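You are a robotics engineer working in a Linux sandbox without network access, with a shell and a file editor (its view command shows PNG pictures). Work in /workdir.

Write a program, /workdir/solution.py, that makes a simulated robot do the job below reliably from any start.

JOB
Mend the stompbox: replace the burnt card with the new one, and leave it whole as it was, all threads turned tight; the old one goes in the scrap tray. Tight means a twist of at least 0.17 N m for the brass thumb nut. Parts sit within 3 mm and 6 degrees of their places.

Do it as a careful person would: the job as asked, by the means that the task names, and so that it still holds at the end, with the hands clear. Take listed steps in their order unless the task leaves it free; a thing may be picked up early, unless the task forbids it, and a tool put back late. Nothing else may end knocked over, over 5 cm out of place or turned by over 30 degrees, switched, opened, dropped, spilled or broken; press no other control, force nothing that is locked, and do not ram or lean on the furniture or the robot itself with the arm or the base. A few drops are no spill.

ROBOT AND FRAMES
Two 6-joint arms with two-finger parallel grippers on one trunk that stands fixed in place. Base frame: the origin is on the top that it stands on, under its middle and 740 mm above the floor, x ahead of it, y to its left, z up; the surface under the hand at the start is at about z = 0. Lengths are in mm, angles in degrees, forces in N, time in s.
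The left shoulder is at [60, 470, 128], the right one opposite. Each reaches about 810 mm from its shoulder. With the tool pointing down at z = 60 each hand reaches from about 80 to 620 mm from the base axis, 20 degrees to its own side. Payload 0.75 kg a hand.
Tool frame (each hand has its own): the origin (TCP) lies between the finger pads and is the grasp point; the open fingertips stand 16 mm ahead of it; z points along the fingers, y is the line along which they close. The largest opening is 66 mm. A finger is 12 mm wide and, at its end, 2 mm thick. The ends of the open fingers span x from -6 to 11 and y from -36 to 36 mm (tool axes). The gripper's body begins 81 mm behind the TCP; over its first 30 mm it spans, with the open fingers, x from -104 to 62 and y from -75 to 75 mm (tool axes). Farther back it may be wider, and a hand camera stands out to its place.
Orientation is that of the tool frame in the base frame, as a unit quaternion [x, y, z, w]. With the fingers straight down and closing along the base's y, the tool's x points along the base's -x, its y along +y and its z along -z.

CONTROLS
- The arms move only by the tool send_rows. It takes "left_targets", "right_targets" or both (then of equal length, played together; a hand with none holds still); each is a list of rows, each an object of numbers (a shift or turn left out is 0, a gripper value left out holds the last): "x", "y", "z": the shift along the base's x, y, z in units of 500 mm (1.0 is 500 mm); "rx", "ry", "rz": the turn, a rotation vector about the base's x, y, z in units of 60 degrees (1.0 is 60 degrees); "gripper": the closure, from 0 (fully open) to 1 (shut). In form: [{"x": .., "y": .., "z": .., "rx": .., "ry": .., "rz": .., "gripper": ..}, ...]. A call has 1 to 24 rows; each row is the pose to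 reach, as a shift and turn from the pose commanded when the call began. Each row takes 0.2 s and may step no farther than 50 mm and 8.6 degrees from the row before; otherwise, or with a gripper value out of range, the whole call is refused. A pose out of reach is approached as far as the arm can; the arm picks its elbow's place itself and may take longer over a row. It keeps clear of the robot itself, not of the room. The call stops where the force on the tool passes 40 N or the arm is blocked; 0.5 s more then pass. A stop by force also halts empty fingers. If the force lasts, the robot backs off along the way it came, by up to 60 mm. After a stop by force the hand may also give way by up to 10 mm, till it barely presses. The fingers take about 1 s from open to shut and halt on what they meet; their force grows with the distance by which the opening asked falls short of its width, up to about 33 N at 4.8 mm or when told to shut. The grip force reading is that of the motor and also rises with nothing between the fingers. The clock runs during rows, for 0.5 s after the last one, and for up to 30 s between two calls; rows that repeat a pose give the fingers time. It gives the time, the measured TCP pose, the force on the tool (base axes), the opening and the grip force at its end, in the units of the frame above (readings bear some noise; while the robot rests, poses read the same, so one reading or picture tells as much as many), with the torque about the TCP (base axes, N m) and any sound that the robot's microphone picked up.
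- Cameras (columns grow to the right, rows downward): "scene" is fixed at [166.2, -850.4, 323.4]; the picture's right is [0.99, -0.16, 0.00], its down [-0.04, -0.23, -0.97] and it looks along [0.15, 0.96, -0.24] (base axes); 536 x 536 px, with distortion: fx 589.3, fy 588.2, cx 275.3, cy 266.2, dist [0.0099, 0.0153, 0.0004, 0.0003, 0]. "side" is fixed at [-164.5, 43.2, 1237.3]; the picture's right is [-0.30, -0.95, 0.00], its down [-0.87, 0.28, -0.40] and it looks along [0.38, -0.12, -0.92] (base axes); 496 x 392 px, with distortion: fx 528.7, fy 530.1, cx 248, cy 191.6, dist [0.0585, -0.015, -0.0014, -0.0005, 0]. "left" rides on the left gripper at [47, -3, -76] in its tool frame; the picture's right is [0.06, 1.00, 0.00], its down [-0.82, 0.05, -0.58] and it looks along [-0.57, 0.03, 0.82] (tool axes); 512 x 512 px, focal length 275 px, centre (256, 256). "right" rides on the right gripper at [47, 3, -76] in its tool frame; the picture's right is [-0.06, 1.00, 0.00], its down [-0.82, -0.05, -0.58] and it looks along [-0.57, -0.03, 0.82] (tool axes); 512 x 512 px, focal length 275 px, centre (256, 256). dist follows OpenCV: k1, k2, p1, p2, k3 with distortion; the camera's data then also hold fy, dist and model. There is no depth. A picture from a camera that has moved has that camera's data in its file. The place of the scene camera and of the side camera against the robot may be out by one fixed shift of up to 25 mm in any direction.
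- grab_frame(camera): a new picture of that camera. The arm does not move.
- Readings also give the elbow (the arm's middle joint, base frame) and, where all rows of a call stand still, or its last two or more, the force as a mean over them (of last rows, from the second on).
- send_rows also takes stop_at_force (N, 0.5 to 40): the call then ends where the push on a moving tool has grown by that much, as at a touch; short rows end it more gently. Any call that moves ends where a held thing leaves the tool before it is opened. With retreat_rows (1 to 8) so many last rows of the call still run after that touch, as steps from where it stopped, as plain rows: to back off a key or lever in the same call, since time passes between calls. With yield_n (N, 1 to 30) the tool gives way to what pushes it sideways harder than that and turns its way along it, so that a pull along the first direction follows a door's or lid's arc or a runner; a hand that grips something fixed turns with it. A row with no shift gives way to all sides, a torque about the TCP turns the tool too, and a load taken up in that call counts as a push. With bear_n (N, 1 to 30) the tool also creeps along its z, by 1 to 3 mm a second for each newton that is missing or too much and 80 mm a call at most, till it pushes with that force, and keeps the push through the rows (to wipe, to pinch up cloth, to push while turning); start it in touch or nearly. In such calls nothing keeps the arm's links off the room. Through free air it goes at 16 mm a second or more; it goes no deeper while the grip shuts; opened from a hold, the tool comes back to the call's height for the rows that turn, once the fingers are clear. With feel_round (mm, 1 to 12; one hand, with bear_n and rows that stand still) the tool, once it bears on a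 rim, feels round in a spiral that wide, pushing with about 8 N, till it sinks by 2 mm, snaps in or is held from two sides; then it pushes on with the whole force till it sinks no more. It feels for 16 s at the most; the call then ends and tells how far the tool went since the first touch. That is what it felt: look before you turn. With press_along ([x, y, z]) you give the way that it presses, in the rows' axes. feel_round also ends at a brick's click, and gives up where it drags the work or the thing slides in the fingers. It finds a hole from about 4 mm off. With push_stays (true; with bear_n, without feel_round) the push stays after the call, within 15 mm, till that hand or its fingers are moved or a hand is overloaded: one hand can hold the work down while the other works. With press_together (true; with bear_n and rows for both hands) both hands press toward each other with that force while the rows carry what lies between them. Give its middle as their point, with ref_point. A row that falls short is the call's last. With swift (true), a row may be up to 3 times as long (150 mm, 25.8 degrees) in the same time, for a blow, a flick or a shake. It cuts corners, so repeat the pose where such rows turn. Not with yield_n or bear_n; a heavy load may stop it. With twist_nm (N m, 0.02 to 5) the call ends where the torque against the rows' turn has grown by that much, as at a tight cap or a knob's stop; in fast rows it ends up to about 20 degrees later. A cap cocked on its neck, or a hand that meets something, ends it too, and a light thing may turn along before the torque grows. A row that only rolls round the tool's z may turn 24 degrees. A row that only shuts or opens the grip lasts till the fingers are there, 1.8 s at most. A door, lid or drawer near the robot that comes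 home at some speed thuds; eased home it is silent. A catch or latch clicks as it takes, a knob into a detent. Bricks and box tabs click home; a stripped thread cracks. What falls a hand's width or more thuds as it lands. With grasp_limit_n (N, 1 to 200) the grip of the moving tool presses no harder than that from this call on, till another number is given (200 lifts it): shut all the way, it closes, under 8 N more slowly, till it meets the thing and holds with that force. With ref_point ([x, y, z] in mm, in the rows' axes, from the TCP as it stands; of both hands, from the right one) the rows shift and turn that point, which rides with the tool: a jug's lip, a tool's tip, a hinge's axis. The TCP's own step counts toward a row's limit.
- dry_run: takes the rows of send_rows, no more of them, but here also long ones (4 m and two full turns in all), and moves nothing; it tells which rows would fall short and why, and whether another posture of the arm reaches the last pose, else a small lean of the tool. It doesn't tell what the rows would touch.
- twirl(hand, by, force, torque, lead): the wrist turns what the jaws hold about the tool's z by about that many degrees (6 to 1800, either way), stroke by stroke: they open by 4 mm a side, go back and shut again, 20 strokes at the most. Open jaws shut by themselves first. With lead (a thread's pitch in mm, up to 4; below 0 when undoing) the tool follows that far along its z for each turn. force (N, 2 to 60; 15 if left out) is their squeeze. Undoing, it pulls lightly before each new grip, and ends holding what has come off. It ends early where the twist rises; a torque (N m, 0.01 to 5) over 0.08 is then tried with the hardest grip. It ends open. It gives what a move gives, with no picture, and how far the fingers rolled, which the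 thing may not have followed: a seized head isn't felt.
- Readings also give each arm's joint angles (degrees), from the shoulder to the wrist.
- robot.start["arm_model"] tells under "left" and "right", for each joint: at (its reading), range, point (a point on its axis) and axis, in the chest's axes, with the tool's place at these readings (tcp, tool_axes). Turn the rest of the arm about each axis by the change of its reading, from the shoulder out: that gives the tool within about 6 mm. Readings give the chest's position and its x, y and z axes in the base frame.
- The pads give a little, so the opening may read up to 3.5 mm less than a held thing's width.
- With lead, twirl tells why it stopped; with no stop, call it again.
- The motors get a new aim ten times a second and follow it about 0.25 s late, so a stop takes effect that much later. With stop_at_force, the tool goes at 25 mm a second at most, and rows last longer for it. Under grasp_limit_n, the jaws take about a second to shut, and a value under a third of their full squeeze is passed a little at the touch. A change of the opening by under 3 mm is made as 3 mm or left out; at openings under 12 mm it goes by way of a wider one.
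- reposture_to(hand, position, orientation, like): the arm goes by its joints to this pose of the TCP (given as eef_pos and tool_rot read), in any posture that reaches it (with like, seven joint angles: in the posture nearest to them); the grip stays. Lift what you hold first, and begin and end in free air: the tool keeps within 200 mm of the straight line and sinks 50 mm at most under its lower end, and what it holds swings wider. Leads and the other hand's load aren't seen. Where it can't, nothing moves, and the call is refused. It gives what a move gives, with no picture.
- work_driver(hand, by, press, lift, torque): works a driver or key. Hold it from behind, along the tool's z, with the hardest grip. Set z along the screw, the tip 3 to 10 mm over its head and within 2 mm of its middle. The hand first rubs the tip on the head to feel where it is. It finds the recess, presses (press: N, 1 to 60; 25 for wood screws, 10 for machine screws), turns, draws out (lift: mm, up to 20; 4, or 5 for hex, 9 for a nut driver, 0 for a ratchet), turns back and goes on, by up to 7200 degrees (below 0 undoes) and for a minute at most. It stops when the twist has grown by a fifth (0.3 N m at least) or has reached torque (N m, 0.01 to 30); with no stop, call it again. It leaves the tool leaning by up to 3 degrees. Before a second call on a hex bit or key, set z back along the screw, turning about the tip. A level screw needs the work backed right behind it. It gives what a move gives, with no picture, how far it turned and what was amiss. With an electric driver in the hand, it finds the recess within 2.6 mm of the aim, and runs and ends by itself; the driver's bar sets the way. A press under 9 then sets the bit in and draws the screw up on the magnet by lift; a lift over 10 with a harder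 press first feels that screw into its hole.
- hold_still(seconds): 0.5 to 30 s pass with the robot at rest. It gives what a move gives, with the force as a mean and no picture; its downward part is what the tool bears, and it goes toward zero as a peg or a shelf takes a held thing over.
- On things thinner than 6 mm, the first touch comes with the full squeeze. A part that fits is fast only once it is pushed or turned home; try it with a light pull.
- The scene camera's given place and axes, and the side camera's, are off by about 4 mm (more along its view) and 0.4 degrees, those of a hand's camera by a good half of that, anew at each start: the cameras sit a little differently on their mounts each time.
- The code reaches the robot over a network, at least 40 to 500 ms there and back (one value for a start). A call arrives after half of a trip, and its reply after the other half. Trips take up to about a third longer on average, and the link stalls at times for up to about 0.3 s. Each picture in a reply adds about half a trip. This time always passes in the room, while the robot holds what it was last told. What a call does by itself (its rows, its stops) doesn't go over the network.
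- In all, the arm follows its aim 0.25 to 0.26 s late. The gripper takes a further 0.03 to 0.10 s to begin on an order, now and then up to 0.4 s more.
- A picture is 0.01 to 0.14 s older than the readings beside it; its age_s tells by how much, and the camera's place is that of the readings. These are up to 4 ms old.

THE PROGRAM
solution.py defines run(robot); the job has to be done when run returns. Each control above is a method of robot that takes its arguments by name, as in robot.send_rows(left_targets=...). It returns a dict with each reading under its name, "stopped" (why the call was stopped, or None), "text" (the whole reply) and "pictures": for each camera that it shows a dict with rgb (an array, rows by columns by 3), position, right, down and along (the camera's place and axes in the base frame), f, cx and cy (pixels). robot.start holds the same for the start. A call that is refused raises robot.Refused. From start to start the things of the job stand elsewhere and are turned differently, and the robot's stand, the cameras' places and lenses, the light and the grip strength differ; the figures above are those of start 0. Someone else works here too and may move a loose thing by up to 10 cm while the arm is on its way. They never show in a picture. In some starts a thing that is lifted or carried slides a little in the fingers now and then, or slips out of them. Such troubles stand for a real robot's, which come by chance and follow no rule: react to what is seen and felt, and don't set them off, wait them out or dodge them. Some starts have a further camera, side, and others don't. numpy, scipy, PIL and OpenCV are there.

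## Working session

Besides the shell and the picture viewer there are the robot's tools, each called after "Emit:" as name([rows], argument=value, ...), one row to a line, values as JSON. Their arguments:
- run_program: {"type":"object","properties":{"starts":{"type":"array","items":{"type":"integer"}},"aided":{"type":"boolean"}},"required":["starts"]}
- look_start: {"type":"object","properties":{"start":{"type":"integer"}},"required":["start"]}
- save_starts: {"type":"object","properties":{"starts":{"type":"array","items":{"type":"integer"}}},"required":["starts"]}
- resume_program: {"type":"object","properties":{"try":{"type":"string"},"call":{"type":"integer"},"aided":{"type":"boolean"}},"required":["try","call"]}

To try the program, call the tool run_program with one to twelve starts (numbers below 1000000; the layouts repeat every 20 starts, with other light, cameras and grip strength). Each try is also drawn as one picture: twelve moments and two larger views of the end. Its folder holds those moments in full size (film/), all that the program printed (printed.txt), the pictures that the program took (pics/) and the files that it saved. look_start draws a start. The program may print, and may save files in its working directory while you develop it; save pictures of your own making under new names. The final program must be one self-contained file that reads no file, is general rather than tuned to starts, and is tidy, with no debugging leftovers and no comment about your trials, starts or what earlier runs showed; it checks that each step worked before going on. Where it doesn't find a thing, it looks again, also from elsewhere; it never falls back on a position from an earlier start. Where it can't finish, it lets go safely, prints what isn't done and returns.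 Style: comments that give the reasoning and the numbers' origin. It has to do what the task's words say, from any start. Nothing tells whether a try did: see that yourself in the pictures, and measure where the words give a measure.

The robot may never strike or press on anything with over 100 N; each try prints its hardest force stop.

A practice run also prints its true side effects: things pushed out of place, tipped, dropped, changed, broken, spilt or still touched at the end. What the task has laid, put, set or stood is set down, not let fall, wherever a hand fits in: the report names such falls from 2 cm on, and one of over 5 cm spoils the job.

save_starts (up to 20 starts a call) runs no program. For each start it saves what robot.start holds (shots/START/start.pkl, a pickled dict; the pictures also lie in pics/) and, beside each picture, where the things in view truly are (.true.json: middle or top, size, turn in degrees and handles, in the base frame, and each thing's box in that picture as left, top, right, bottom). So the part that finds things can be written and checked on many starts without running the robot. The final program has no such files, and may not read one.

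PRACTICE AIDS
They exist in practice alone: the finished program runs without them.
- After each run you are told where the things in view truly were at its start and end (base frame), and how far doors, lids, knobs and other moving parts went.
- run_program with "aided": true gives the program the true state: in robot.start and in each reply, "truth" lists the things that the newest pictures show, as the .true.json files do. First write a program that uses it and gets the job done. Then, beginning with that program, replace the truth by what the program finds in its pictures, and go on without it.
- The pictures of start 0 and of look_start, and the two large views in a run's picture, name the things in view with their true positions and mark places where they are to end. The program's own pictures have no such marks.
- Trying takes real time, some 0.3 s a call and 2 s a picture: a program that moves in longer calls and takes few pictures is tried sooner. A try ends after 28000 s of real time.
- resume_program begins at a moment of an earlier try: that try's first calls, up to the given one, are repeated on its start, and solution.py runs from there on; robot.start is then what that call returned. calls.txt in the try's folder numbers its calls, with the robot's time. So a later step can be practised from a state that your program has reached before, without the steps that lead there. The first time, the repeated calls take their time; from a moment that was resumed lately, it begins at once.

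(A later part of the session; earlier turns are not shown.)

View /workdir/tmp/v.png

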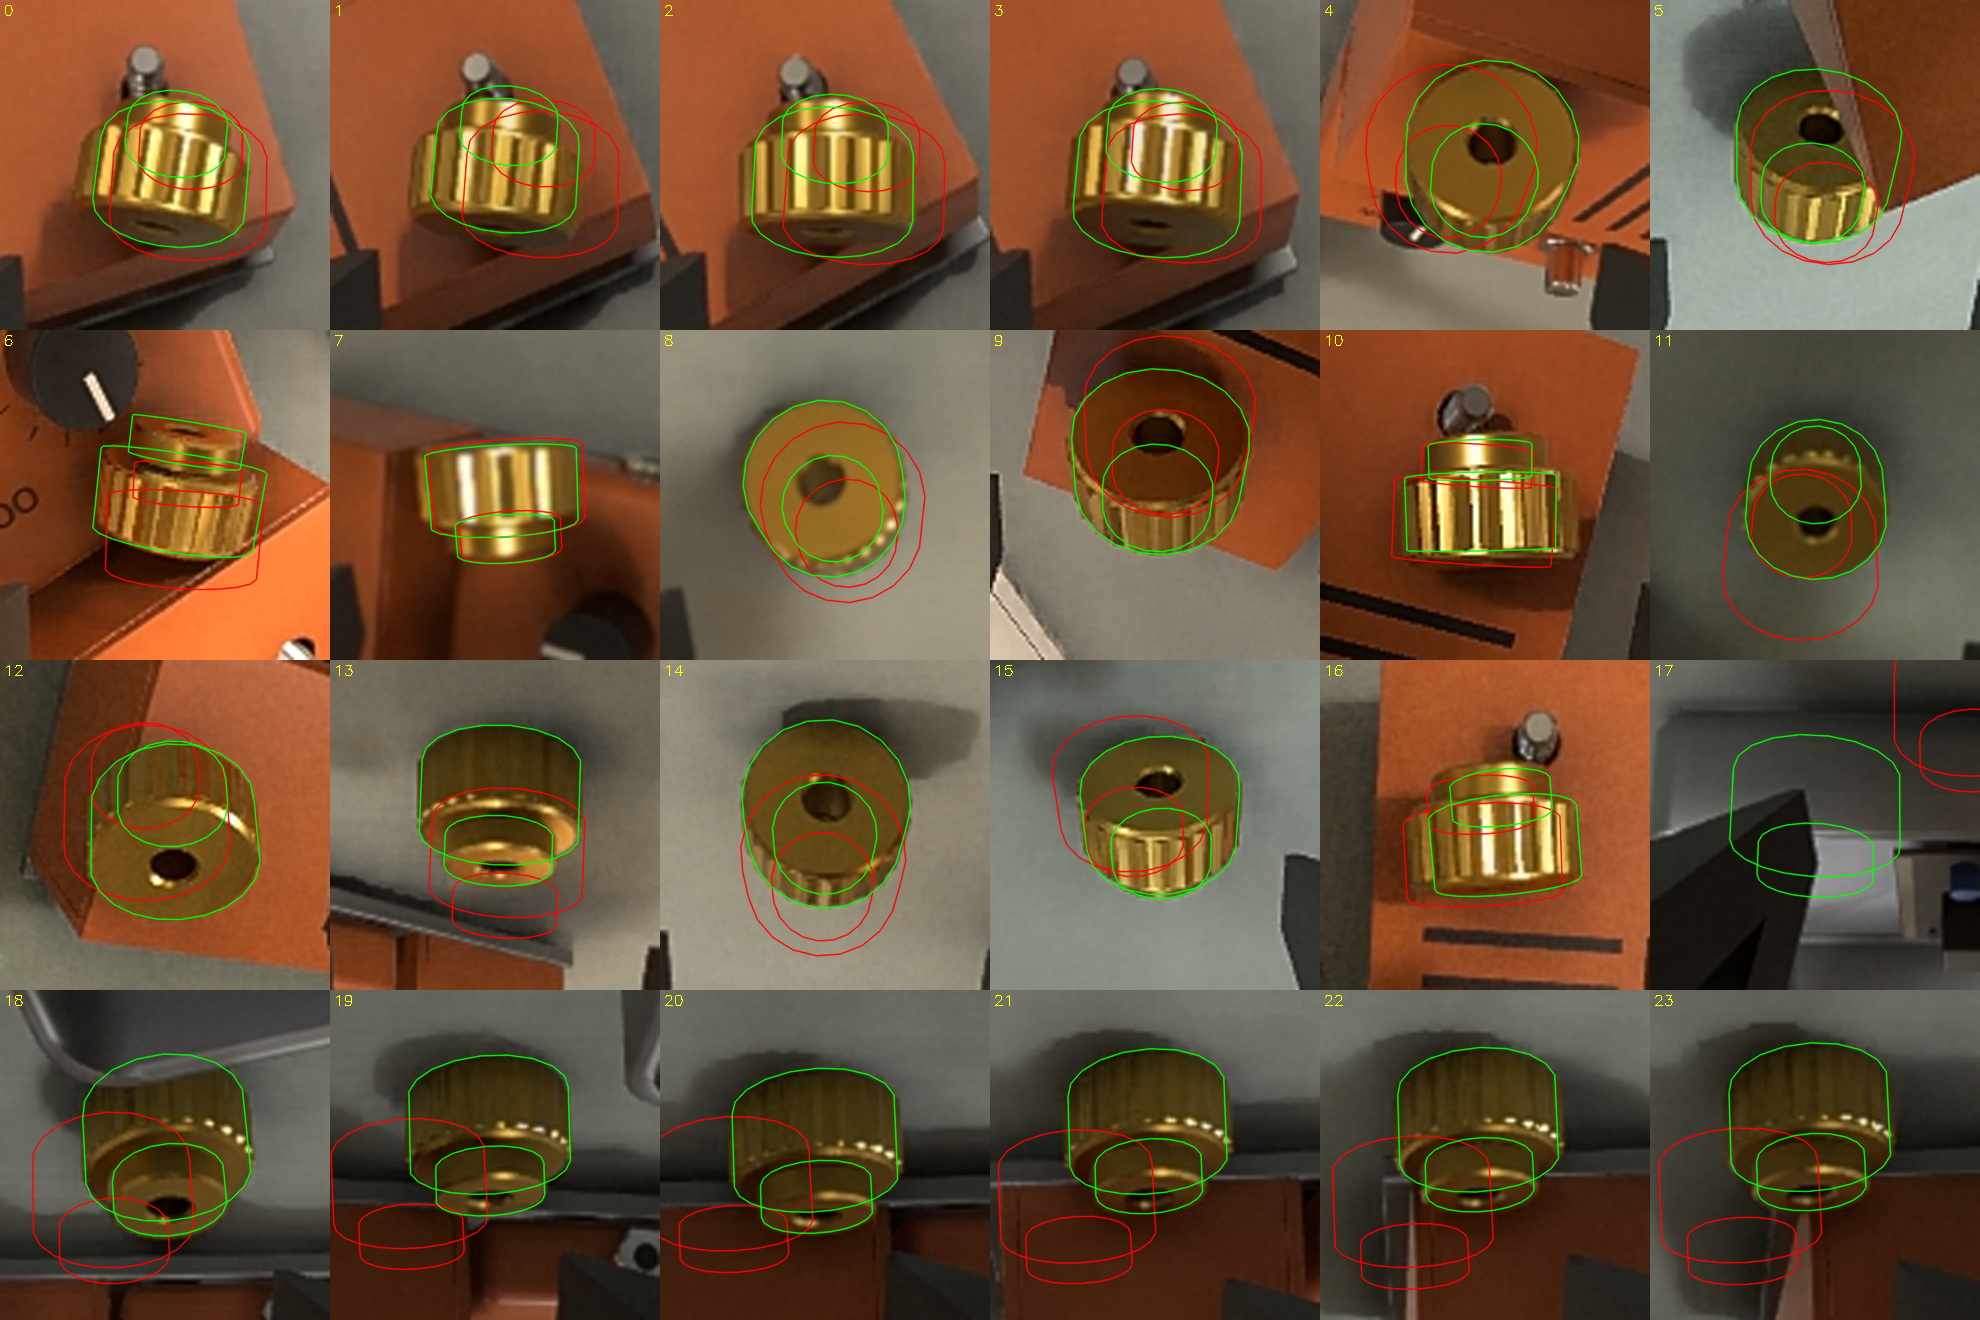

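```bash
cd /workdir && ls src bak && wc -l src/*.py && cat build.sh && cat src/d_hand.py
```

```text
bak:
solution_final_050.py
src_01
src_02
src_03
src_04
src_05
src_06
src_07
src_08
src_09
src_10
src_11
src_12
src_13
x_exp_collect.py

src:
a_vis.py
b_parts.py
b_stray.py
c_arm.py
d_hand.py
e_job.py
e_mend.py
x_exp.py
z_dev.py
   366 src/a_vis.py
   249 src/b_parts.py
   141 src/b_stray.py
   199 src/c_arm.py
   252 src/d_hand.py
   372 src/e_job.py
   303 src/e_mend.py
     4 src/x_exp.py
    64 src/z_dev.py
  1950 total
#!/bin/bash
# build.sh final | build.sh dev [RUN CALL]
cd /workdir
if [ "$1" = final ]; then cat src/[a-e]_*.py | grep -v '#D$' > solution.py
else cat src/[a-e]_*.py src/x_exp.py src/z_dev.py > solution.py
  if [ -n "$2" ]; then echo "REPLAY=('$2',$3)" >> solution.py; else echo "REPLAY=()" >> solution.py; fi
fi
python -m py_compile solution.py && wc -l solution.py


# ---------------------------------------------------------------- a hand that sees

class Hand(Arm):
    """An arm with its camera. Poses here are the read ones, righted by the lean that level things show."""

    def __init__(self, robot, side):
        super().__init__(robot, side)
        self.outward = np.sign(self.shoulder[1])
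        view = View(robot.start['pictures'][side])
        self.given = self.mount = inv(self.home) @ view.read
        self.mount_worth = 1.0
        self.calibrate(view)
        self.lean, self.view = np.zeros(3), view
        self.part, self.grip, self.grip_width = None, np.eye(4), 0.0

    def calibrate(self, view):
        """Find where the camera truly sits against the fingers, if this picture shows them better than any before.

        The dark openings in the fingers have edges too, so the fit with the plainest step in brightness wins.
        """
        shape, view.front = fingers(self.width), []
        for shift in product((-3, 0, 3), (-3, 0, 3), (-5, 0, 5)):
            start = inv(pose(shift) @ self.given)
            fit = view.fit(shape, start, (3, 3, 3, 0.3, 0.3, 0.3), (10, 6, 4, 2), self.given[:3, 3])
            if fit.count > 50:
                points, normal, _ = view.outline(shape, fit.T, (), 2)
                at = view.pixels(apply(fit.T, points))[None]
                step = (view.sample(at + 1.5 * normal) - view.sample(at - 1.5 * normal)).mean(axis=2)
                worth = fit.share + np.clip((step - 15) / 40, 0, 1).mean()
                if worth > self.mount_worth:
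                    self.mount, self.mount_worth = inv(fit.T), worth
        view.front = [(shape, inv(self.mount))]
        say(self.side, 'mount', self.mount[:3, 3] - self.given[:3, 3], '%.2f' % self.mount_worth)  #D

    def swing(self, T):
        """The turn of the arm's plane; the lean comes from the joints, so it turns with that."""
        out = T[:2, 3] - self.shoulder[:2]
        return pose(yaw=np.degrees(np.arctan2(out[1], out[0])))[:3, :3]

    def tool(self, read=None):
        read = self.read if read is None else read
        return turned(read, self.swing(read) @ self.lean)

    def reading(self, T):
        return turned(T, -self.swing(T) @ self.lean)

    def reachable(self, T, margin=8.0):
        """The pose, tipped outward about the held part (or the TCP) as far as it takes to reach it."""
        about, axis = (T @ self.grip)[:3, 3], -self.swing(T)[:, 1]
        for _ in range(80):
            if self.spare(self.reading(T)) >= margin:
                break
            T = pose(about, turn=0.5 * axis) @ pose(-about) @ T
        return T

    # ------------------------------------------------------------ moving

    def go(self, T, within=None, step=30.0, opening=None):
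        """Move there, again if need be till the readings are within so many mm."""
        T = self.reachable(T)
        for attempt in range(4):
            done = self.move(self.reading(T), step, None if attempt else opening, learn=not attempt)
            self.check_grip()
            miss = between(self.tool(), T)
            if not done or within is None or max(norm(miss[:2]), abs(miss[2]) / 2, norm(miss[3:]) / 1.5) < within:
                break
        # Friction leaves the tool up to 7 mm off after one move and 3 mm after several, and more on a stretched arm.
        if not done or -miss[2] > (8 if within is None else 3.5) + self.bend(2.0):
            self.relax()
            raise Setback(f'the {self.side} hand met something on its way')

    def relax(self):
        self.move(self.read, learn=False)

    def travel(self, T, opening=None, top=64):
        """Go there by way of a height that clears everything; as a rule the nuts, at 64 mm, stand highest."""
        def lifted(T):
            lowest = T[2, 3] - 16 if self.part is None else apply(T @ self.grip, self.part.bounds)[:, 2].min()
            return raised(T, max(0, top + 18 - lowest))

        if between(self.tool(), lifted(self.tool()))[2] > 5:
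            self.go(lifted(self.tool()), step=15)
        self.go(lifted(T), opening=opening)
        if between(self.tool(), T)[2] < -8:
            self.go(T, step=20)

    # ------------------------------------------------------------ looking

    def look(self, behind=None):
        """A new picture. A held part is fitted anew, as it may have slid; behind is the thing that it hides."""
        picture = self.robot.grab_frame(camera=self.side)['pictures'][self.side]
        self.view = view = View(picture)
        self.read = view.read @ inv(self.given)
        self.joints = self.solve(self.read, self.joints)
        view.front = [(fingers(self.width), inv(self.mount))]
        keep(self, picture)  #D
        if self.part is not None:
            others = [] if behind is None else [(behind.shape, self.in_view(behind))]
            # All that shows of a nut is an arc of its top, which doesn't tell how deep it sits.
            T, depth = inv(self.mount) @ self.grip, 1.0 if self.part.period else 0.05
            fit = self.part.fit(view, T, (4, 3, 2), (1.5, 1.5, 1.5 * depth, 2, 2, 2), others)
            if fit.share < 0.75:
                slack = (5, 5, 5 * depth, 6, 10, 6)
                tries = [self.part.fit(view, T @ pose((x, 0, z * depth)), (12, 8, 5, 3, 2), slack, others)
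                         for x in (-4, 0, 4) for z in (-4, 0)]
                fit = max([fit, *tries], key=lambda other: other.share + 0.1 * (other is fit))
            drawn(self.part, fit, T, self.mount)  #D
            if fit.share > 0.45:
                self.grip = self.mount @ fit.T
            view.front.append((self.part.shape, inv(self.mount) @ self.grip))
        return view

    def in_view(self, thing):
        return inv(self.tool() @ self.mount) @ thing.pose

    def sight(self, thing, radius=30, view=None):
        """Look for the thing, standing level within radius of where it was, and tell whether it is there."""
        view = view or self.look(thing)
        fit = thing.find(view, self.in_view(thing), radius)
        T = fit and self.tool() @ self.mount @ fit.T
        if fit is None or norm(righting(T)) > 10 or abs(T[2, 3] - thing.pose[2, 3]) > 25:
            say('  #%d NOT FOUND' % (len(LOG) - 1), thing.name, radius, fit and (T[:3, 3], righting(T)))  #D
            return False
        self.adopt(thing, fit)
        return True

    def track(self, thing):
        """Look at the thing again, trusting the last sighting the more the less the hand has moved since.

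        From close by, or past a held part, too few edges show to tell its distance and tilt afresh.
        """
        hand, tool, lean, spread = thing.sighting
        if hand is not self:
            return self.sight(thing)
        self.lean = lean.copy()
        view, way = self.look(thing), between(tool, self.tool())
        drift = np.array([1, 1, 0.3, 0.15, 0.15, 0.4]) * (1 + (norm(way[:3]) + 2 * norm(way[3:])) / 60)
        fit = thing.fit(view, self.in_view(thing), (8, 5, 3, 2), np.hypot(spread, drift))
        if fit.share < 0.45 or fit.count < 30:
            say('  #%d LOST TRACK' % (len(LOG) - 1), thing.name, '%.2f' % fit.share, fit.count); LOG[-1]['fits'].append((thing.name, fit.T, fit.share, getattr(fit, 'dbg', None), None))  #D
            return self.sight(thing, view=view)
        self.adopt(thing, fit)
        return True

    def adopt(self, thing, fit):
        """Take the fit as the thing's pose. The thing stands level, so any tilt that it shows is the hand's lean."""
        drawn(thing, fit, self.in_view(thing), inv(fit.T), self)  #D
        if thing.period:
            trust = 1 / (1 + np.sum(fit.spread[3:5] ** 2))
            self.lean += trust * self.swing(self.read).T @ righting(self.tool() @ self.mount @ fit.T)
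        thing.pose = levelled(self.tool() @ self.mount @ fit.T, thing.pivot)
        thing.sighting = self, self.tool(), self.lean.copy(), fit.spread

    def offset(self, thing, goal):
        """How far the held part (or the tool) is from the goal, a pose in the thing's frame."""
        return between(goal, inv(thing.pose) @ self.tool() @ self.grip)

    def align(self, thing, goal, within):
        """Move and look in turn till the held part (or the tool) is within so many mm of the goal."""
        for _ in range(5):
            self.go(thing.pose @ goal @ inv(self.grip), within=0.7 * within, step=10)
            if not self.track(thing):
                raise Setback(f'the {thing.name} was lost from sight')
            miss = between(self.tool() @ self.grip, self.reachable(thing.pose @ goal @ inv(self.grip)) @ self.grip)
            say('   align', miss)  #D
            if max(norm(miss[:2]), abs(miss[2]) / 2, norm(miss[3:5]) / 2.5, abs(miss[5]) / 1.5) < within:
                return
        if norm(miss[:2]) > 3 * within:
            raise Setback(f"the hand can't be lined up with the {thing.name}")

    # ------------------------------------------------------------ holding and feeling

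    def spans(self, width):
        """Whether the shut fingers are on a thing that wide: the pads give, so the opening reads a little less."""
        return width - 4.5 < self.width < width + 2

    def hold(self, part, width):
        self.set_opening(0)
        say('hold', part.name, self.width)  #D
        if not self.spans(width):
            raise Setback(f"the {part.name} isn't between the fingers")
        self.part, self.grip, self.grip_width = part, inv(self.tool()) @ part.pose, self.width

    def check_grip(self):
        if self.part is not None and self.width < self.grip_width - 5:
            part, part.astray = self.part, True
            self.release(min(self.grip_width + 16, 66))
            raise Setback(f'the {part.name} slipped out of the fingers')

    def release(self, opening):
        if self.part is not None:
            self.part.pose = self.tool() @ self.grip
        self.part, self.grip = None, np.eye(4)
        self.set_opening(opening)

    def lower(self, depth):
        """Sink by up to depth, and tell whether something was met: then the arm falls behind by what 3 N bend it."""
        goal, behind = self.read.copy(), 1.5 + self.bend(3.0)
        step = np.clip(behind / 2, 1.5, 2.5)
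        for _ in range(int(np.ceil((depth + behind) / step))):
            goal = raised(goal, -step)
            done = self.move(goal, learn=False)
            self.check_grip()
            say('   lower', between(goal, self.read)[:3], 'behind %.1f' % behind)  #D
            if not done or self.read[2, 3] - goal[2, 3] > behind:
                return True
        return False

    def seek(self, thing, seat, rim, play):
        """Start the held part in its seat, whose rim is so many mm high. Tells how far it has sunk past the rim.

        The arm is too soft sideways to slide a part about, so it tries one spot after another. The pictures are good
        to 0.8 mm as a rule and 3 mm at worst. Each miss makes the spots within play mm of it unlikely, and the
        likeliest one left comes next.
        """
        def over(spot, height):
            return thing.pose @ seat @ pose((*spot, height)) @ inv(self.grip)

        # The first touch gives the rim's height as the readings have it. A nut sinks only 4 mm, too little to go by
        # alone, so it is aimed 5 mm off: across the arm's plane, as a push makes the tool creep along that plane.
        aside = thing.pose[:3, :3].T @ self.swing(self.read)[:, 1] * (0 if self.part.period else 5)
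        self.go(over(aside[:2], rim + 6), within=1.0, step=8)
        touched = self.lower(rim + 10)
        *off, felt = self.offset(thing, seat)[:3]
        say('   rim felt at %.1f of' % felt, rim, self.offset(thing, seat))  #D
        if touched and (felt < rim / 2 if self.part.period else felt < rim - 2 and norm(off) < 3):
            return rim - felt
        if not touched or abs(felt - rim) > 6:
            raise Setback(f"the {self.part.name} didn't meet its seat at the height that the pictures gave")
        if not self.part.period:
            # The picture fixed the nut's direction from the camera; the touch fixes how far off it is.
            ray = apply(self.grip, self.part.high * [0, 0, 1]) - self.mount[:3, 3]
            self.grip, felt = pose(ray / ray[2] * (felt - rim)) @ self.grip, rim

        spots = np.mgrid[-4:4.1:0.2, -4:4.1:0.2]
        chance, drift = (1 + norm(spots, axis=0) ** 2 / 3) ** -2, np.zeros(2)
        for _ in range(36):
            self.go(raised(self.tool(), felt + 2.5 - self.offset(thing, seat)[2]))
            spot = spots.reshape(2, -1)[:, cv2.GaussianBlur(chance, (0, 0), play / 0.2).argmax()]
            self.go(over(spot - drift, felt + 2.5), within=1.0, step=10)
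            self.move(self.reading(self.reachable(over(spot - drift, felt - 3 - self.bend(1.5)))), step=2, learn=False)
            self.check_grip()
            at = self.offset(thing, seat)
            say('   peck', spot, at)  #D
            if at[2] < felt - 2.2:
                self.lower(rim + 2)
                return felt - self.offset(thing, seat)[2]
            chance *= 1 - 0.9 * (np.abs(spots - at[:2, None, None]).max(axis=0) < play)
            drift, felt = drift + 0.4 * (at[:2] - spot), max(felt, at[2] - 1.5)
        raise Setback(f"the {self.part.name} won't go into its place")
```

```bash
cd /workdir && cat src/b_stray.py
```

```text
# ---------------------------------------------------------------- finding a part that has fallen

def hand_points(opening):
    """Points along the fingers' edges and on the gripper's body, in the tool's frame."""
    edges = [np.linspace(solid.low, solid.high, 12).reshape(-1, 3) for solid in fingers(opening)]
    return np.vstack(edges + [np.mgrid[-104:62:7j, -75:75:6j, -111:-81:2j].reshape(3, -1).T])


class Relief:
    """The heights of the bench and of what is on it, 3 mm apart; each thing counts as margin mm wider than it is."""

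    def __init__(self, things, floor, back, margin):
        self.things, self.floor, self.back = things, floor, back
        x, y = np.mgrid[-60:660:3, -540:540:3]
        spots = np.c_[x.ravel(), y.ravel(), np.full(x.size, 200.0)]
        depth = np.full(len(spots), 200.0 - floor)
        for thing in things:
            down = np.tile(-thing.pose[2, :3], (len(spots), 1))
            cast(thing.shape, apply(inv(thing.pose), spots), down, depth, np.zeros(len(spots), int))
        width = 2 * (margin // 3) + 1
        disc = cv2.getStructuringElement(cv2.MORPH_ELLIPSE, (width, width))
        self.heights = cv2.dilate(200 - depth.reshape(x.shape), disc)

    def clearance(self, points):
        """How far the lowest of each set of points is above it."""
        cells = np.clip(np.rint((points[..., :2] + (60, 540)) / 3), 0, np.array(self.heights.shape) - 1).astype(int)
        return (points[..., 2] - self.heights[cells[..., 0], cells[..., 1]]).min(axis=-1)

    def headroom(self, points):
        """The clearance, also from the leaflet, which may rise at 54 degrees behind x = back."""
        return np.minimum(self.clearance(points), (points[..., 2] - 1.37 * (points[..., 0] - self.back)).min(axis=-1))

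    def room(self, points):
        """The headroom, or the distance from the trunk if that is less; the robot keeps 75 mm from its axis."""
        return np.minimum(self.headroom(points), norm(points[..., :2], axis=-1).min(axis=-1) - 75)


class Stray:
    """What a part looks like from all sides: 150 spots and their colours for each of 300 directions."""

    def __init__(self, shape):
        self.rng, self.shape = np.random.default_rng(0), shape
        z, spiral = np.linspace(-1, 1, 300), np.radians(137.5) * np.arange(300)
        self.directions = np.c_[np.sqrt(1 - z * z) * np.cos(spiral), np.sqrt(1 - z * z) * np.sin(spiral), z]
        corners = np.vstack([solid.starts for solid in shape])
        self.middle = (corners.min(axis=0) + corners.max(axis=0)) / 2
        self.size = norm(corners - self.middle, axis=1).max()
        spots, colours, areas = [], [], []
        # This sequence fills a square evenly, however early it is cut off.
        square = (np.arange(3000)[:, None] * [0.7548777, 0.5698403] % 1 * 2 - 1) * self.size
        for direction in self.directions:
            eyes = self.middle + 200 * direction + square @ np.linalg.svd(direction[None])[2][1:]
            depth, colour = np.full(len(eyes), 1e6), np.zeros(len(eyes), int)
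            cast(shape, eyes, np.tile(-direction, (len(eyes), 1)), depth, colour)
            hits = np.resize(np.flatnonzero(depth < 1e6), 150)
            spots.append(eyes[hits] - depth[hits, None] * direction - self.middle)
            colours.append(colour[hits])
            areas.append(np.mean(depth < 1e6))
        self.spots, self.colours, self.areas = np.array(spots, np.float32), np.array(colours), np.array(areas)
        self.hull = corners[np.argmax(corners @ self.directions[::5].T, axis=0)] - self.middle

    def votes(self, view, relief):
        """For each colour and pixel, how much better it explains the pixel than the known things; and their depth."""
        x, y = np.meshgrid(np.arange(4, view.size[0], 8), np.arange(4, view.size[1], 8))
        depth, expected = view.cast(np.c_[x.ravel(), y.ravel()], view.scene(relief.things))
        depth, expected = depth.reshape(x.shape), expected.reshape(x.shape)
        # A greyish patch with no sharp edge within 12 px is bare table, however deep the shadow on it.
        sharp = norm(np.gradient(view.logs[..., 2]), axis=0) > 0.02
        greyish = norm((view.logs - PALETTE[0])[..., :2], axis=2) < 0.25
        known = np.maximum(greyish * (1 - cv2.dilate(np.float32(sharp), np.ones((25, 25)))), 0.45)
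        for colour in set(expected.ravel()) - {0, UNKNOWN}:
            near = cv2.resize(cv2.dilate(np.float32(expected == colour), np.ones((5, 5))), tuple(map(int, view.size)))
            known = np.maximum(known, near * view.likeness(NAMES[colour]))
        votes, free = np.zeros((len(NAMES), *known.shape), np.float32), view.clear()
        for colour in set(self.colours.ravel()) - {UNKNOWN}:
            votes[colour] = (view.likeness(NAMES[colour]) - known) * free
        return votes, depth

    def climb(self, views, relief, turns, middle, near, free):
        """Let the best of these poses climb to where the part best explains the pictures; free ones also turn and rise.

        Gives the best pose and the mean vote for it (0.55 at most). The cameras' places disagree by a few mm,
        so the part's middle may differ a little from picture to picture. Votes against count little at first,
        or poses that are out of sight would beat those that are nearly right.
        """
        evidence = [self.votes(view, relief) for view in views]

        def judge(strict):
            R, mean = turns.as_matrix().astype(np.float32).transpose(0, 2, 1), middles.mean(axis=0)
            # Most parts land upright, and few on their ends. The readings' heights are good to 10 mm.
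            doubt = 0.01 * (1 - R[:, 2, 2]) + 0.2 * np.maximum(np.abs(R[:, 0, 2]) - 0.6, 0)
            doubt += 0.005 * np.maximum(np.abs(relief.clearance(self.hull @ R + mean[:, None])) - 10, 0)
            # The leaflet's drawings look like the parts themselves.
            doubt += 0.05 * np.maximum(mean[:, 0] - relief.back - 15, 0) + 0.001 * np.var(middles, axis=0).sum(axis=1)
            # Parts fall 35 mm at most, and seldom bounce farther than 40.
            doubt += 0.0015 * np.maximum(norm((mean - near)[:, :2], axis=1) - 40, 0)
            worth, means = 0, []
            for view, (votes, depth), at in zip(views, evidence, middles):
                k = np.argmax(np.einsum('nij,nj->ni', R, view.pose[:3, 3] - at) @ self.directions.T, axis=1)
                seen = self.spots[k] @ (R @ np.float32(view.pose[:3, :3]))
                seen += np.float32(apply(inv(view.pose), at))[:, None]
                x, y = np.moveaxis(np.clip(np.rint(view.pixels(seen)), 0, view.size - 1).astype(int), -1, 0)
                vote = votes[self.colours[k], y, x] * (depth[y // 8, x // 8] > seen[..., 2] - 15)
                vote = np.maximum(vote, strict * vote)
                means.append(vote.mean(axis=1))
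                # Each spot counts by the pixels that it covers.
                cover = self.areas[k, None] / np.maximum(np.sum(seen ** 2, axis=2), 1e4)
                worth += np.sum(cover * (vote - doubt[:, None]), axis=1)
            return worth, np.median(means, axis=0)

        middles, best = np.array([middle] * len(views)), np.arange(len(middle))
        worth, vote = judge(0.1)
        for kept, step, strict in np.geomspace((300, 5, 0.1), (12, 0.25, 10), 30):
            best = np.repeat(best[np.argsort(-worth[best])[:int(kept)]], 24)
            size = 2 + len(views), len(best)
            change = self.rng.normal(0, step, (*size, 3)) * (self.rng.random((*size, 1)) < 0.35)
            change[:, ::24] = 0
            turns = Rotation.from_rotvec(1.5 * free * change[0] / self.size) * turns[best]
            middles = middles[:, best] + (change[1] + 0.7 * change[2:]) * (1, 1, free)
            worth, vote = judge(min(strict, 1))
            # Each pose leaves only its best variant, so that unlike poses stay in the race.
            best = worth.reshape(-1, 24).argmax(axis=1) + np.arange(0, len(worth), 24)
        k = worth.argmax()
        self.dbg = middles[:, k] - middles[:, k].mean(axis=0)  #D
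        return pose(middles[:, k].mean(axis=0), turn=turns[k].as_rotvec(degrees=True)) @ pose(-self.middle), vote[k]

    def locate(self, views, relief, near, radius, count=40000):
        """Climb from random poses that rest on the relief within radius of near."""
        tilts = self.rng.normal(0, 1, (count, 3)) * [1, 1, 0] * self.rng.choice([0.05, 0.3, 2.0], (count, 1))
        yaws = self.rng.uniform(-np.pi, np.pi, (count, 1)) * [0, 0, 1]
        turns = Rotation.from_rotvec(tilts) * Rotation.from_rotvec(yaws)
        middle = near + self.rng.uniform(-radius, radius, (count, 3))
        middle[:, 2] -= relief.clearance(self.hull @ turns.as_matrix().transpose(0, 2, 1) + middle[:, None])
        return self.climb(views, relief, turns, middle, near, free=True)

    def follow(self, view, relief, T):
        """Shift a known pose to suit a new picture. One picture says little about height and turn, so these stay."""
        middle = apply(T, self.middle) + self.rng.normal(0, (4, 4, 0), (30, 3))
        return self.climb([view], relief, Rotation.from_matrix([T[:3, :3]] * 30), middle, middle[0], free=False)
```

```bash
cd /workdir && cat src/e_job.py
```

```text
# ---------------------------------------------------------------- finding, fetching and setting down

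# The pads' middle in the tool's frame.
PADS = pose((4, 0, 9))


class Bench:
    """The two hands and the things on the bench, with all that doesn't depend on the order of the job."""

    def __init__(self, robot):
        self.robot = robot
        self.hands = [Hand(robot, side) for side in ('left', 'right')]
        self.box = Vented('stompbox', BODY, dict(orange=70, brass=12, black=12, cream=8, burnt=12, table=45))
        self.cover = Vented('cover', COVER, dict(orange=70, black=12, table=45), period=180, grips=COVER_GRIPS)
        self.nuts = [Nut('thumb nut', NUT, dict(brass=30, table=30), period=0, whole=NUT_WHOLE, grips=NUT_GRIPS)
                     for _ in NUT_SEATS]
        self.burnt = Thing('burnt card', BURNT_CARD, dict(burnt=50, singed=10, blue=8, table=40), least=0.55,
                           grips=CARD_GRIPS)
        self.card = Thing('new card', NEW_CARD + BOARD, dict(green=35, wood=40, white=6, yellow=6, table=20),
                          whole=NEW_CARD, grips=CARD_GRIPS)
        self.board = Thing('spares board', BOARD, dict(wood=60, table=40))
        self.tray = Tray('scrap tray', TRAY, {}, period=180)
        self.seats = {self.burnt: SEAT, self.card: SEAT, self.cover: SEAT, **dict(zip(self.nuts, NUT_SEATS))}
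        self.fitted = [self.burnt, self.cover, *self.nuts]
        self.back = 425.0
        self.rebuild()

    def rebuild(self):
        """Give the box the shape that it has now."""
        cards = [part for part in self.fitted if part in (self.burnt, self.card)]
        shown = [part for part in self.fitted if part not in cards or self.cover not in self.fitted]
        inside = GAP if self.cover in shown else [] if cards else SOCKET
        shapes = [placed(NUT_TOP if part in self.nuts else part.shape, self.seats[part]) for part in shown]
        # Put back, the cover sits up to 1.3 mm off its place, so it alone is fitted; the body's edges would disagree.
        body = placed(BODY, np.eye(4), scope=0) if self.card in cards and self.cover in shown else BODY
        self.box.reshape(sum(shapes, body + inside))

    def obstacles(self, but):
        things = [self.box, self.board, self.tray, *self.seats]
        return [thing for thing in things
                if thing is not but and thing not in self.fitted and thing.pose is not None and not thing.astray]

    def relief(self, but, margin):
        return Relief(self.obstacles(but), self.box.pose[2, 3], self.back, margin)

    def nearest(self, T):
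        return min(self.hands, key=lambda hand: norm(T[:2, 3] - hand.shoulder[:2]))

    def keeper(self, part):
        """The hand that will need the part next."""
        return self.nearest(self.tray.pose if part is self.burnt else self.box.pose @ self.seats[part])

    def rest(self, hand):
        T = pose((200, 330 * hand.outward, 200)) @ DOWN
        if norm(between(hand.tool(), T)[:3]) > 20:
            hand.travel(T, opening=66)

    def use(self, hand):
        """Take the other hand out of the way."""
        for other in self.hands:
            if other is not hand:
                self.rest(other)
        return hand

    # ------------------------------------------------------------ finding

    def survey(self, thing, hands, height=0.0):
        """Search the bench from four places with each hand; each picture spans some 200 by 560 mm."""
        for hand in hands:
            self.use(hand)
            for x, y in ((260, 130), (170, 150), (350, 130), (260, 260)):
                T = pose((x, y * hand.outward, 250)) @ DOWN
                if norm(between(hand.tool(), T)) > 15:
                    hand.travel(T)
                thing.pose = pose((x + 20, 120 * hand.outward, height))
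                view = hand.look()
                hand.calibrate(view)
                if hand.sight(thing, 230, view):
                    return
        thing.pose = None
        raise Setback(f'the {thing.name} is nowhere in sight')

    def find_things(self):
        left, right = self.hands
        self.survey(self.box, [left, right])
        # The leaflet stands at the back of the bench, clear of the box, whose corners reach 98 mm from its middle.
        self.back = max(self.back, self.box.pose[0, 3] + 124)
        self.survey(self.card, [left, right], 9)
        self.board.pose = self.card.pose
        self.survey(self.tray, [right, left])

    def look_round(self, hand, thing):
        """Find a thing that isn't where it was from higher up, and tell whether it is in sight."""
        x, y = thing.pose[:2, 3]
        for ahead in (0, -90, 90):
            hand.travel(pose((np.clip(x + ahead, 190, 400), y, 230)) @ DOWN)
            if hand.sight(thing, 150):
                return True
        return False

    def approach(self, hand, thing, goal, opening=None):
        """Bring the held part (or the tool) over the goal, a pose in the thing's frame, and sight the thing.

        From 130 mm up all of it shows. If it has been moved, the step has to be planned anew.
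        """
        planned, loose = thing.pose, thing in self.seats
        for _ in range(3):
            above = thing.pose @ goal @ inv(hand.grip)
            hand.travel(raised(above, 130 - above[2, 3]), opening)
            if not (hand.sight(thing, 45) or not loose and self.look_round(hand, thing)):
                break
            if norm(between(planned, thing.pose)[[0, 1, 5]]) > 45:
                thing.astray = loose
                raise Setback(f'the {thing.name} has been moved')
            if norm(hand.offset(thing, goal)[[0, 1, 5]]) < 30 and hand.tool()[2, 3] < 150:
                return
        thing.astray = loose
        raise Setback(f"the {thing.name} can't be made out where it was")

    def reach_for(self, hand, thing, goal, opening):
        """Come down on the goal in stages, looking at each; the last one leaves 5 mm and more round the fingers."""
        self.approach(hand, thing, goal, opening)
        hand.align(thing, raised(goal, 42), 3.0)
        hand.align(thing, raised(goal, 18), 1.5)
        hand.go(thing.pose @ goal, within=1.0, step=8)

    # ------------------------------------------------------------ planning

    def plan_grip(self, tools, poses):
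        """The hand, and the one of these tool poses on a part, that best reach the part at all its poses."""
        def cost(option):
            hand, (rank, tool) = option
            wanted = [hand.reading(raised(T @ tool, up)) for T in poses for up in (0, 70)]
            spare, roll = min(map(hand.spare, wanted)), max(abs(hand.roll_at(T)) for T in wanted)
            return rank + 2 * max(0, 22 - spare) - 0.01 * spare + 0.02 * roll + 3 * max(0, roll - 150)

        best = min(((hand, option) for hand in self.hands for option in tools), key=cost)
        say('grip', best[0].side, best[1][0], 'cost %.0f' % cost(best))  #D
        return self.use(best[0]), best[1][1]

    def across(self, part):
        """Tool poses for the part's usual grip. Tipping the tool about its closing line gains up to 100 mm of reach."""
        return [(abs(pitch), pose(part.grips[0][0], turn=(0, pitch, 0)) @ pose(yaw=yaw) @ DOWN @ inv(PADS))
                for pitch in range(-30, 31, 3) for yaw in (0, 180)]

    def on_nut(self, height):
        """Tool poses along a nut's axis, best with the camera over the box's body, which shows the most edges."""
        return [(abs(yaw - 90) / 10, pose((0, 0, height), yaw) @ DOWN) for yaw in (90, 60, 120)]

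    def free_place(self, hand, part, near):
        """A place on the bench for the part, tilted as near is and close to it, with 45 mm of room all round."""
        x, y = np.meshgrid(np.arange(60, 520, 10), np.arange(-400, 400, 10))
        places = np.c_[x.ravel(), y.ravel(), 0 * x.ravel()]
        # The gripper's body needs 195 mm from the trunk, and an arm works from 195 to 555 mm from its shoulder.
        reach, later = (norm(places[:, :2] - other.shoulder[:2], axis=1) for other in (hand, self.keeper(part)))
        usable = np.min([norm(places, axis=1) - 150, reach - 150, 600 - reach], axis=0)
        cost = norm(places - near[:3, 3], axis=1) + (2 if part.period else 6) * np.maximum(later - 555, 0)
        # Close to the leaflet a part is hard to tell from its drawings, should it have to be searched for.
        cost += 1.5 * np.maximum(places[:, 0] - self.back + 85, 0)
        relief, choices = self.relief(part, 9), []
        for turn in range(-180, 180, 30):
            T = pose(yaw=turn) @ pose(-near[:3, 3]) @ near
            points = places[:, None] + apply(T, part.bounds)
            # The leads lie beyond y = 405.
            room = np.min([thing.gaps(points) for thing in self.obstacles(part)]
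                          + [self.back + 10 - points[..., 0], 430 - np.abs(points[..., 1])], axis=(0, 2))
            worth = 20 * np.minimum(np.minimum(room, usable), 45) - cost - 0.5 * abs(turn)
            T = raised(T, -points[0, :, 2].min())
            if hand.part:
                body = apply(raised(T, relief.floor) @ inv(hand.grip), hand_points(66)[::3])
                worth += 20 * np.minimum(relief.room(places[:, None] + body) + 5, 0)
            choices += [(worth[k], pose(places[k]) @ T) for k in np.argsort(-worth)[:40:4]]
        for worth, place in sorted(choices, key=lambda choice: -choice[0]):
            if not hand.part or hand.can(hand.reading(hand.reachable(place @ inv(hand.grip), 9))):
                say('free place', part.name, place[:2, 3], '%.0f' % yaw_of(place), 'worth %.0f' % worth, 'in box', apply(inv(self.box.pose), place[:3, 3])[:2])  #D
                return place
        raise Setback(f'there is no room for the {part.name}')

    # ------------------------------------------------------------ carrying

    def carry(self, hand, goal):
        """Take the held part to the goal, 22 to 34 mm over whatever lies beneath, so that it can't fall far."""
        tools = [hand.tool(hand.forward(joints)[0])
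                 for joints in hand.path(hand.reading(hand.reachable(goal @ inv(hand.grip))), 10)]
        # Two hands may disagree on a thing's place by 20 mm.
        relief = self.relief(hand.part, 20)
        points = np.vstack([apply(hand.grip, hand.part.bounds), hand_points(hand.width)])
        heights = np.array([T[2, 3] + 22 - relief.headroom(apply(T, points)) for T in tools])
        heights = maximum_filter1d(heights[-1] + 12 * np.ceil((heights - heights[-1] - 3) / 12), 3, mode='nearest')
        last = len(tools) - 1
        corners = [(0, heights[0])]
        for k in np.flatnonzero(np.diff(heights)):
            corners += [(k + (heights[k] > heights[k + 1]), height) for height in heights[k:k + 2]]
        say('carry', [(k, int(h)) for k, h in corners], last)  #D
        for k, height in corners + [(last, heights[last])]:
            T = raised(tools[k], height - tools[k][2, 3])
            if norm(between(hand.tool(), T)) > 8:
                hand.go(T, step=20)
        hand.go(goal @ inv(hand.grip), step=10)

    def set_down(self, hand, place):
        """Stand the held part at the place. The readings' height is out by up to 10 mm, so feel for the top."""
        part = hand.part
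        self.carry(hand, raised(place, 25))
        hand.look()
        hand.go(raised(place, 13) @ inv(hand.grip), within=2.0, step=8)
        if not hand.lower(28):
            raise Setback(f'the {part.name} met nothing to stand on')
        hand.relax()
        hand.release(min(hand.width + 16, 66))
        part.pose, part.astray = levelled(part.pose), True
        part.reshape(NUT if part in self.nuts else part.whole)
        hand.go(hand.tool() @ pose((0, 0, -35)), step=10)
        if not hand.sight(part):
            raise Setback(f"the {part.name} doesn't stand where it was set down")
        part.astray = False

    def park(self, hand):
        """Set the held part down close by, as upright as the gripper's room over the bench allows."""
        now, tool = hand.tool() @ hand.grip, hand.tool() @ inv(DOWN)
        turn = righting(turned(tool, righting(now)))
        for tilt in (50, 45, 40, 30, 20, 0):
            near = turned(turned(now, righting(now)), turn * max(0, 1 - tilt / (norm(turn) + 1e-9)))
            body = apply(near @ inv(hand.grip), hand_points(hand.width))
            if body[:, 2].min() > apply(near, hand.part.bounds)[:, 2].min() - 1:
                break
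        say('park tilt', norm(turn), tilt, 'left', norm(righting(near)))  #D
        self.set_down(hand, self.free_place(hand, hand.part, near))

    def take(self, hand, part, width):
        hand.hold(part, width)
        if part.shape is not part.whole and part is self.card:
            self.board.pose = part.pose
        part.astray = False
        part.reshape(NUT_TOP if part in self.nuts else part.whole)
        hand.go(raised(hand.tool(), 20), step=5)

    def pick(self, hand, part, tool):
        width = part.grips[0][2]
        part.astray = True
        self.reach_for(hand, part, tool, min(width + 16, 66))
        self.take(hand, part, width)

    # ------------------------------------------------------------ a part that has fallen or been moved

    def scan(self, hand, part, T):
        """Look from this pose, and measure anew the other things that show well."""
        hand.travel(T, 66)
        view = hand.look()
        free = view.clear()
        for thing in self.obstacles(part):
            seen = apply(hand.in_view(thing), thing.bounds)
            x, y = np.clip(view.pixels(seen), 0, view.size - 1).astype(int).T
            if free[y, x].mean() > 0.7 and norm(seen.mean(axis=0)) < 330:
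                hand.sight(thing, 30, view)
        view.pose = hand.tool() @ hand.mount
        return view

    def close_views(self, hand, part, middle):
        """Pictures from three sides, 25 degrees from the vertical; the trunk may be in the way of one."""
        views = []
        for yaw in (70, -70, 0):
            with suppress(Setback):
                T = pose(middle + (0, 0, 50 + max(40, part.size)), yaw) @ pose((-25, 0, 0)) @ DOWN
                views.append(self.scan(hand, part, T))
        return views

    def find_stray(self, part, stray):
        """Search round where the part was lost, and look closely at what is like it. Gives the hand that found it."""
        x, y = part.pose[:2, 3]
        for ahead, aside in ((0, 0), (-70, 60), (70, -60), (-70, -60), (70, 60), (0, 170), (0, -170), (0, 0)):
            spot = np.array([min(x + ahead, self.back), np.clip(y + aside, -350, 350), 0])
            hand = self.use(self.nearest(pose(spot)))
            above = np.r_[min(spot[0], self.back - 30), spot[1], 0]
            view = self.scan(hand, part, raised(pose(above * max(1, 190 / norm(above))), 200) @ DOWN)
            T, vote = stray.locate([view], self.relief(part, 3), spot, 130)
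            say('  #%d coarse' % (len(LOG) - 1), part.name, '%.2f' % vote, apply(T, stray.middle), 'tilt %.0f' % norm(righting(T))); strayed(part, view, T)  #D
            # A card gets a vote of 0.1 to 0.4, but so may a shadow: only its edges prove it. A nut gets 0.35 and more.
            hand = self.nearest(T)
            if vote < 0.05 or norm(T[:2, 3] - hand.shoulder[:2]) < 150:
                continue
            views = self.close_views(self.use(hand), part, apply(T, stray.middle))
            if views:
                T, vote = stray.locate(views, self.relief(part, 3), apply(T, stray.middle), 30, 20000)
                exact = part.resolve(views, T, self.obstacles(part))
                say('  #%d close' % (len(LOG) - 1), part.name, '%.2f' % vote, apply(T, stray.middle), 'tilt %.0f' % norm(righting(T)), exact is not None and part.dbg); strayed(part, views[-1], T)  #D
                if vote > 0.25 if part in self.nuts else exact is not None:
                    T = T if exact is None else exact
                    # The cover looks the same from both ends; it is taken to have turned the shorter way.
                    part.pose = T @ pose(yaw=180 * (part is self.cover and T[:3, 0] @ part.pose[:3, 0] < 0))
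                    return hand
        raise Setback(f'the {part.name} is nowhere in sight')

    def any_grip(self, hand, part):
        """The grip on a part that lies anyhow which keeps clearest and rights it best.

        Gives the tool's pose on the part, the width there, and the turn of up to 25 degrees that the
        squeeze is to give the part, in case that no grip square to it can be reached.
        """
        relief, options = self.relief(part, 3), []
        for rank, (point, closing, width) in enumerate(part.grips):
            frame = pose(point)
            frame[:3, :3] = np.roll(np.linalg.svd([closing])[2], 1, axis=0).T
            frame[:3, 0] = np.cross(frame[:3, 1], frame[:3, 2])
            points = np.vstack([hand_points(width + 5), hand_points(min(width + 14, 66))])
            up = part.pose[2, :3]
            slope, axis = np.degrees(np.arcsin(np.clip(up @ closing, -0.42, 0.42))), np.cross(up, closing)
            for pitch, yaw, short, eased in product(range(0, 360, 10), (0, 180), (0, 4), {0, slope * (abs(slope) > 8)}):
                tool = frame @ pose(turn=(0, pitch, 0)) @ pose((0, 0, -short), yaw) @ inv(PADS)
                squeeze = pose(point, turn=eased * axis / (norm(axis) + 1e-9)) @ pose(np.negative(point))
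                T = part.pose @ squeeze @ tool
                tilt, against = (np.degrees(np.arccos(np.clip(-M[2, 2], -1, 1))) for M in (T, tool))
                if tilt > 51 or any(np.any(np.all(apply(tool, points) @ solid.normals.T < solid.offsets + 1.3, axis=1))
                                    for solid in part.whole):
                    continue
                clear = min(relief.room(apply(T, points - (0, 0, back))) for back in (0, 15, 30, 45))
                cost = 2 * max(0, against - 45) + 0.4 * (tilt + against) + 8 * max(0, 4 - clear) + 2 * abs(eased)
                cost += 3 * rank * bool(part.period) + 0.03 * abs(hand.roll_at(T)) + 8 * short
                options += [(cost, T, tool, width, squeeze)] * bool(clear > -6)
        for cost, T, tool, width, squeeze in sorted(options, key=lambda option: option[0]):
            if all(hand.can(hand.reading(T @ pose((0, 0, -back)))) for back in (0, 45)):
                say('any grip cost %.0f' % cost, width, 'tilt %.0f against %.0f squeeze %.0f' % (norm(righting(T @ DOWN)), norm(righting(tool @ DOWN)), norm(between(np.eye(4), squeeze)[3:])))  #D
                return tool, width, squeeze
        raise Setback(f"the fingers can't get at the {part.name}")

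    def in_tray(self, part):
        return self.tray.gaps(apply(part.pose, part.bounds)).max() < 0

    def rescue(self, part):
        """Find the part, and see that it stands upright on the bench, in the clear and within reach."""
        part.reshape(NUT if part in self.nuts else part.whole)
        stray = Stray(part.whole)
        hand = self.find_stray(part, stray)
        room = min(thing.gaps(apply(part.pose, part.bounds)).min() for thing in self.obstacles(part))
        reach = norm(part.pose[:2, 3] - self.keeper(part).shoulder[:2])
        say('  stray at', part.pose[:3, 3], 'tilt %.0f room %.0f reach %.0f' % (norm(righting(part.pose)), room, reach)); rep(hand, '  truth', (part.name, 'brass ' + part.name))  #D
        if part in self.nuts and self.cover in self.fitted and part.pose[2, 2] > 0.9 and (
                norm(between(self.box.pose @ self.seats[part], part.pose)[:3]) < 14):
            # It is on its stud, maybe by some turns of the thread, so it counts as fitted and is taken off again.
            self.fitted.append(part)
            self.rebuild()
            part.astray = False
            return
        if part is self.burnt and self.in_tray(part) or (
                norm(righting(part.pose)) < 6 and room > 25 and 195 < reach < 570 and hand.sight(part)):
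            part.astray = False
            return
        tool, width, squeeze = self.any_grip(hand, part)
        # Tilting the tool shifts it by up to 6 mm against its readings, so the part is measured again from close by.
        top = max(64, apply(part.pose, part.bounds)[:, 2].max() + 20)
        hand.travel(part.pose @ squeeze @ tool @ pose((0, 0, -45)), min(width + 14, 66), top)
        view = hand.look()
        view.pose = hand.tool() @ hand.mount
        T, vote = stray.follow(view, self.relief(part, 3), part.pose)
        say('  #%d follow' % (len(LOG) - 1), '%.2f' % vote, between(part.pose, T)[:3]); strayed(part, view, T)  #D
        exact = part.sharpen([view], [T, part.pose], self.obstacles(part)) if part.period else None
        say('   exact', exact is not None and between(part.pose, exact)); strayed(part, view, T if exact is None else exact)  #D
        if exact is None and vote < 0.08:
            raise Setback(f"the {part.name} isn't where it was seen")
        # The hand's own shadow can pass for a dark part, so colours alone may shift it only a little.
        T = T if norm(between(part.pose, T)[:3]) < 12 else part.pose
        part.pose = (T if exact is None else exact) @ squeeze
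        for back in (33, 22, 11):
            hand.go(part.pose @ tool @ pose((0, 0, -back)), within=1.5, step=6)
        # If the fingertips meet what the part lies on, they are deep enough.
        with suppress(Setback):
            hand.go(part.pose @ tool, within=1.5, step=6)
        self.take(hand, part, width)
        hand.look()
        self.park(hand)
```

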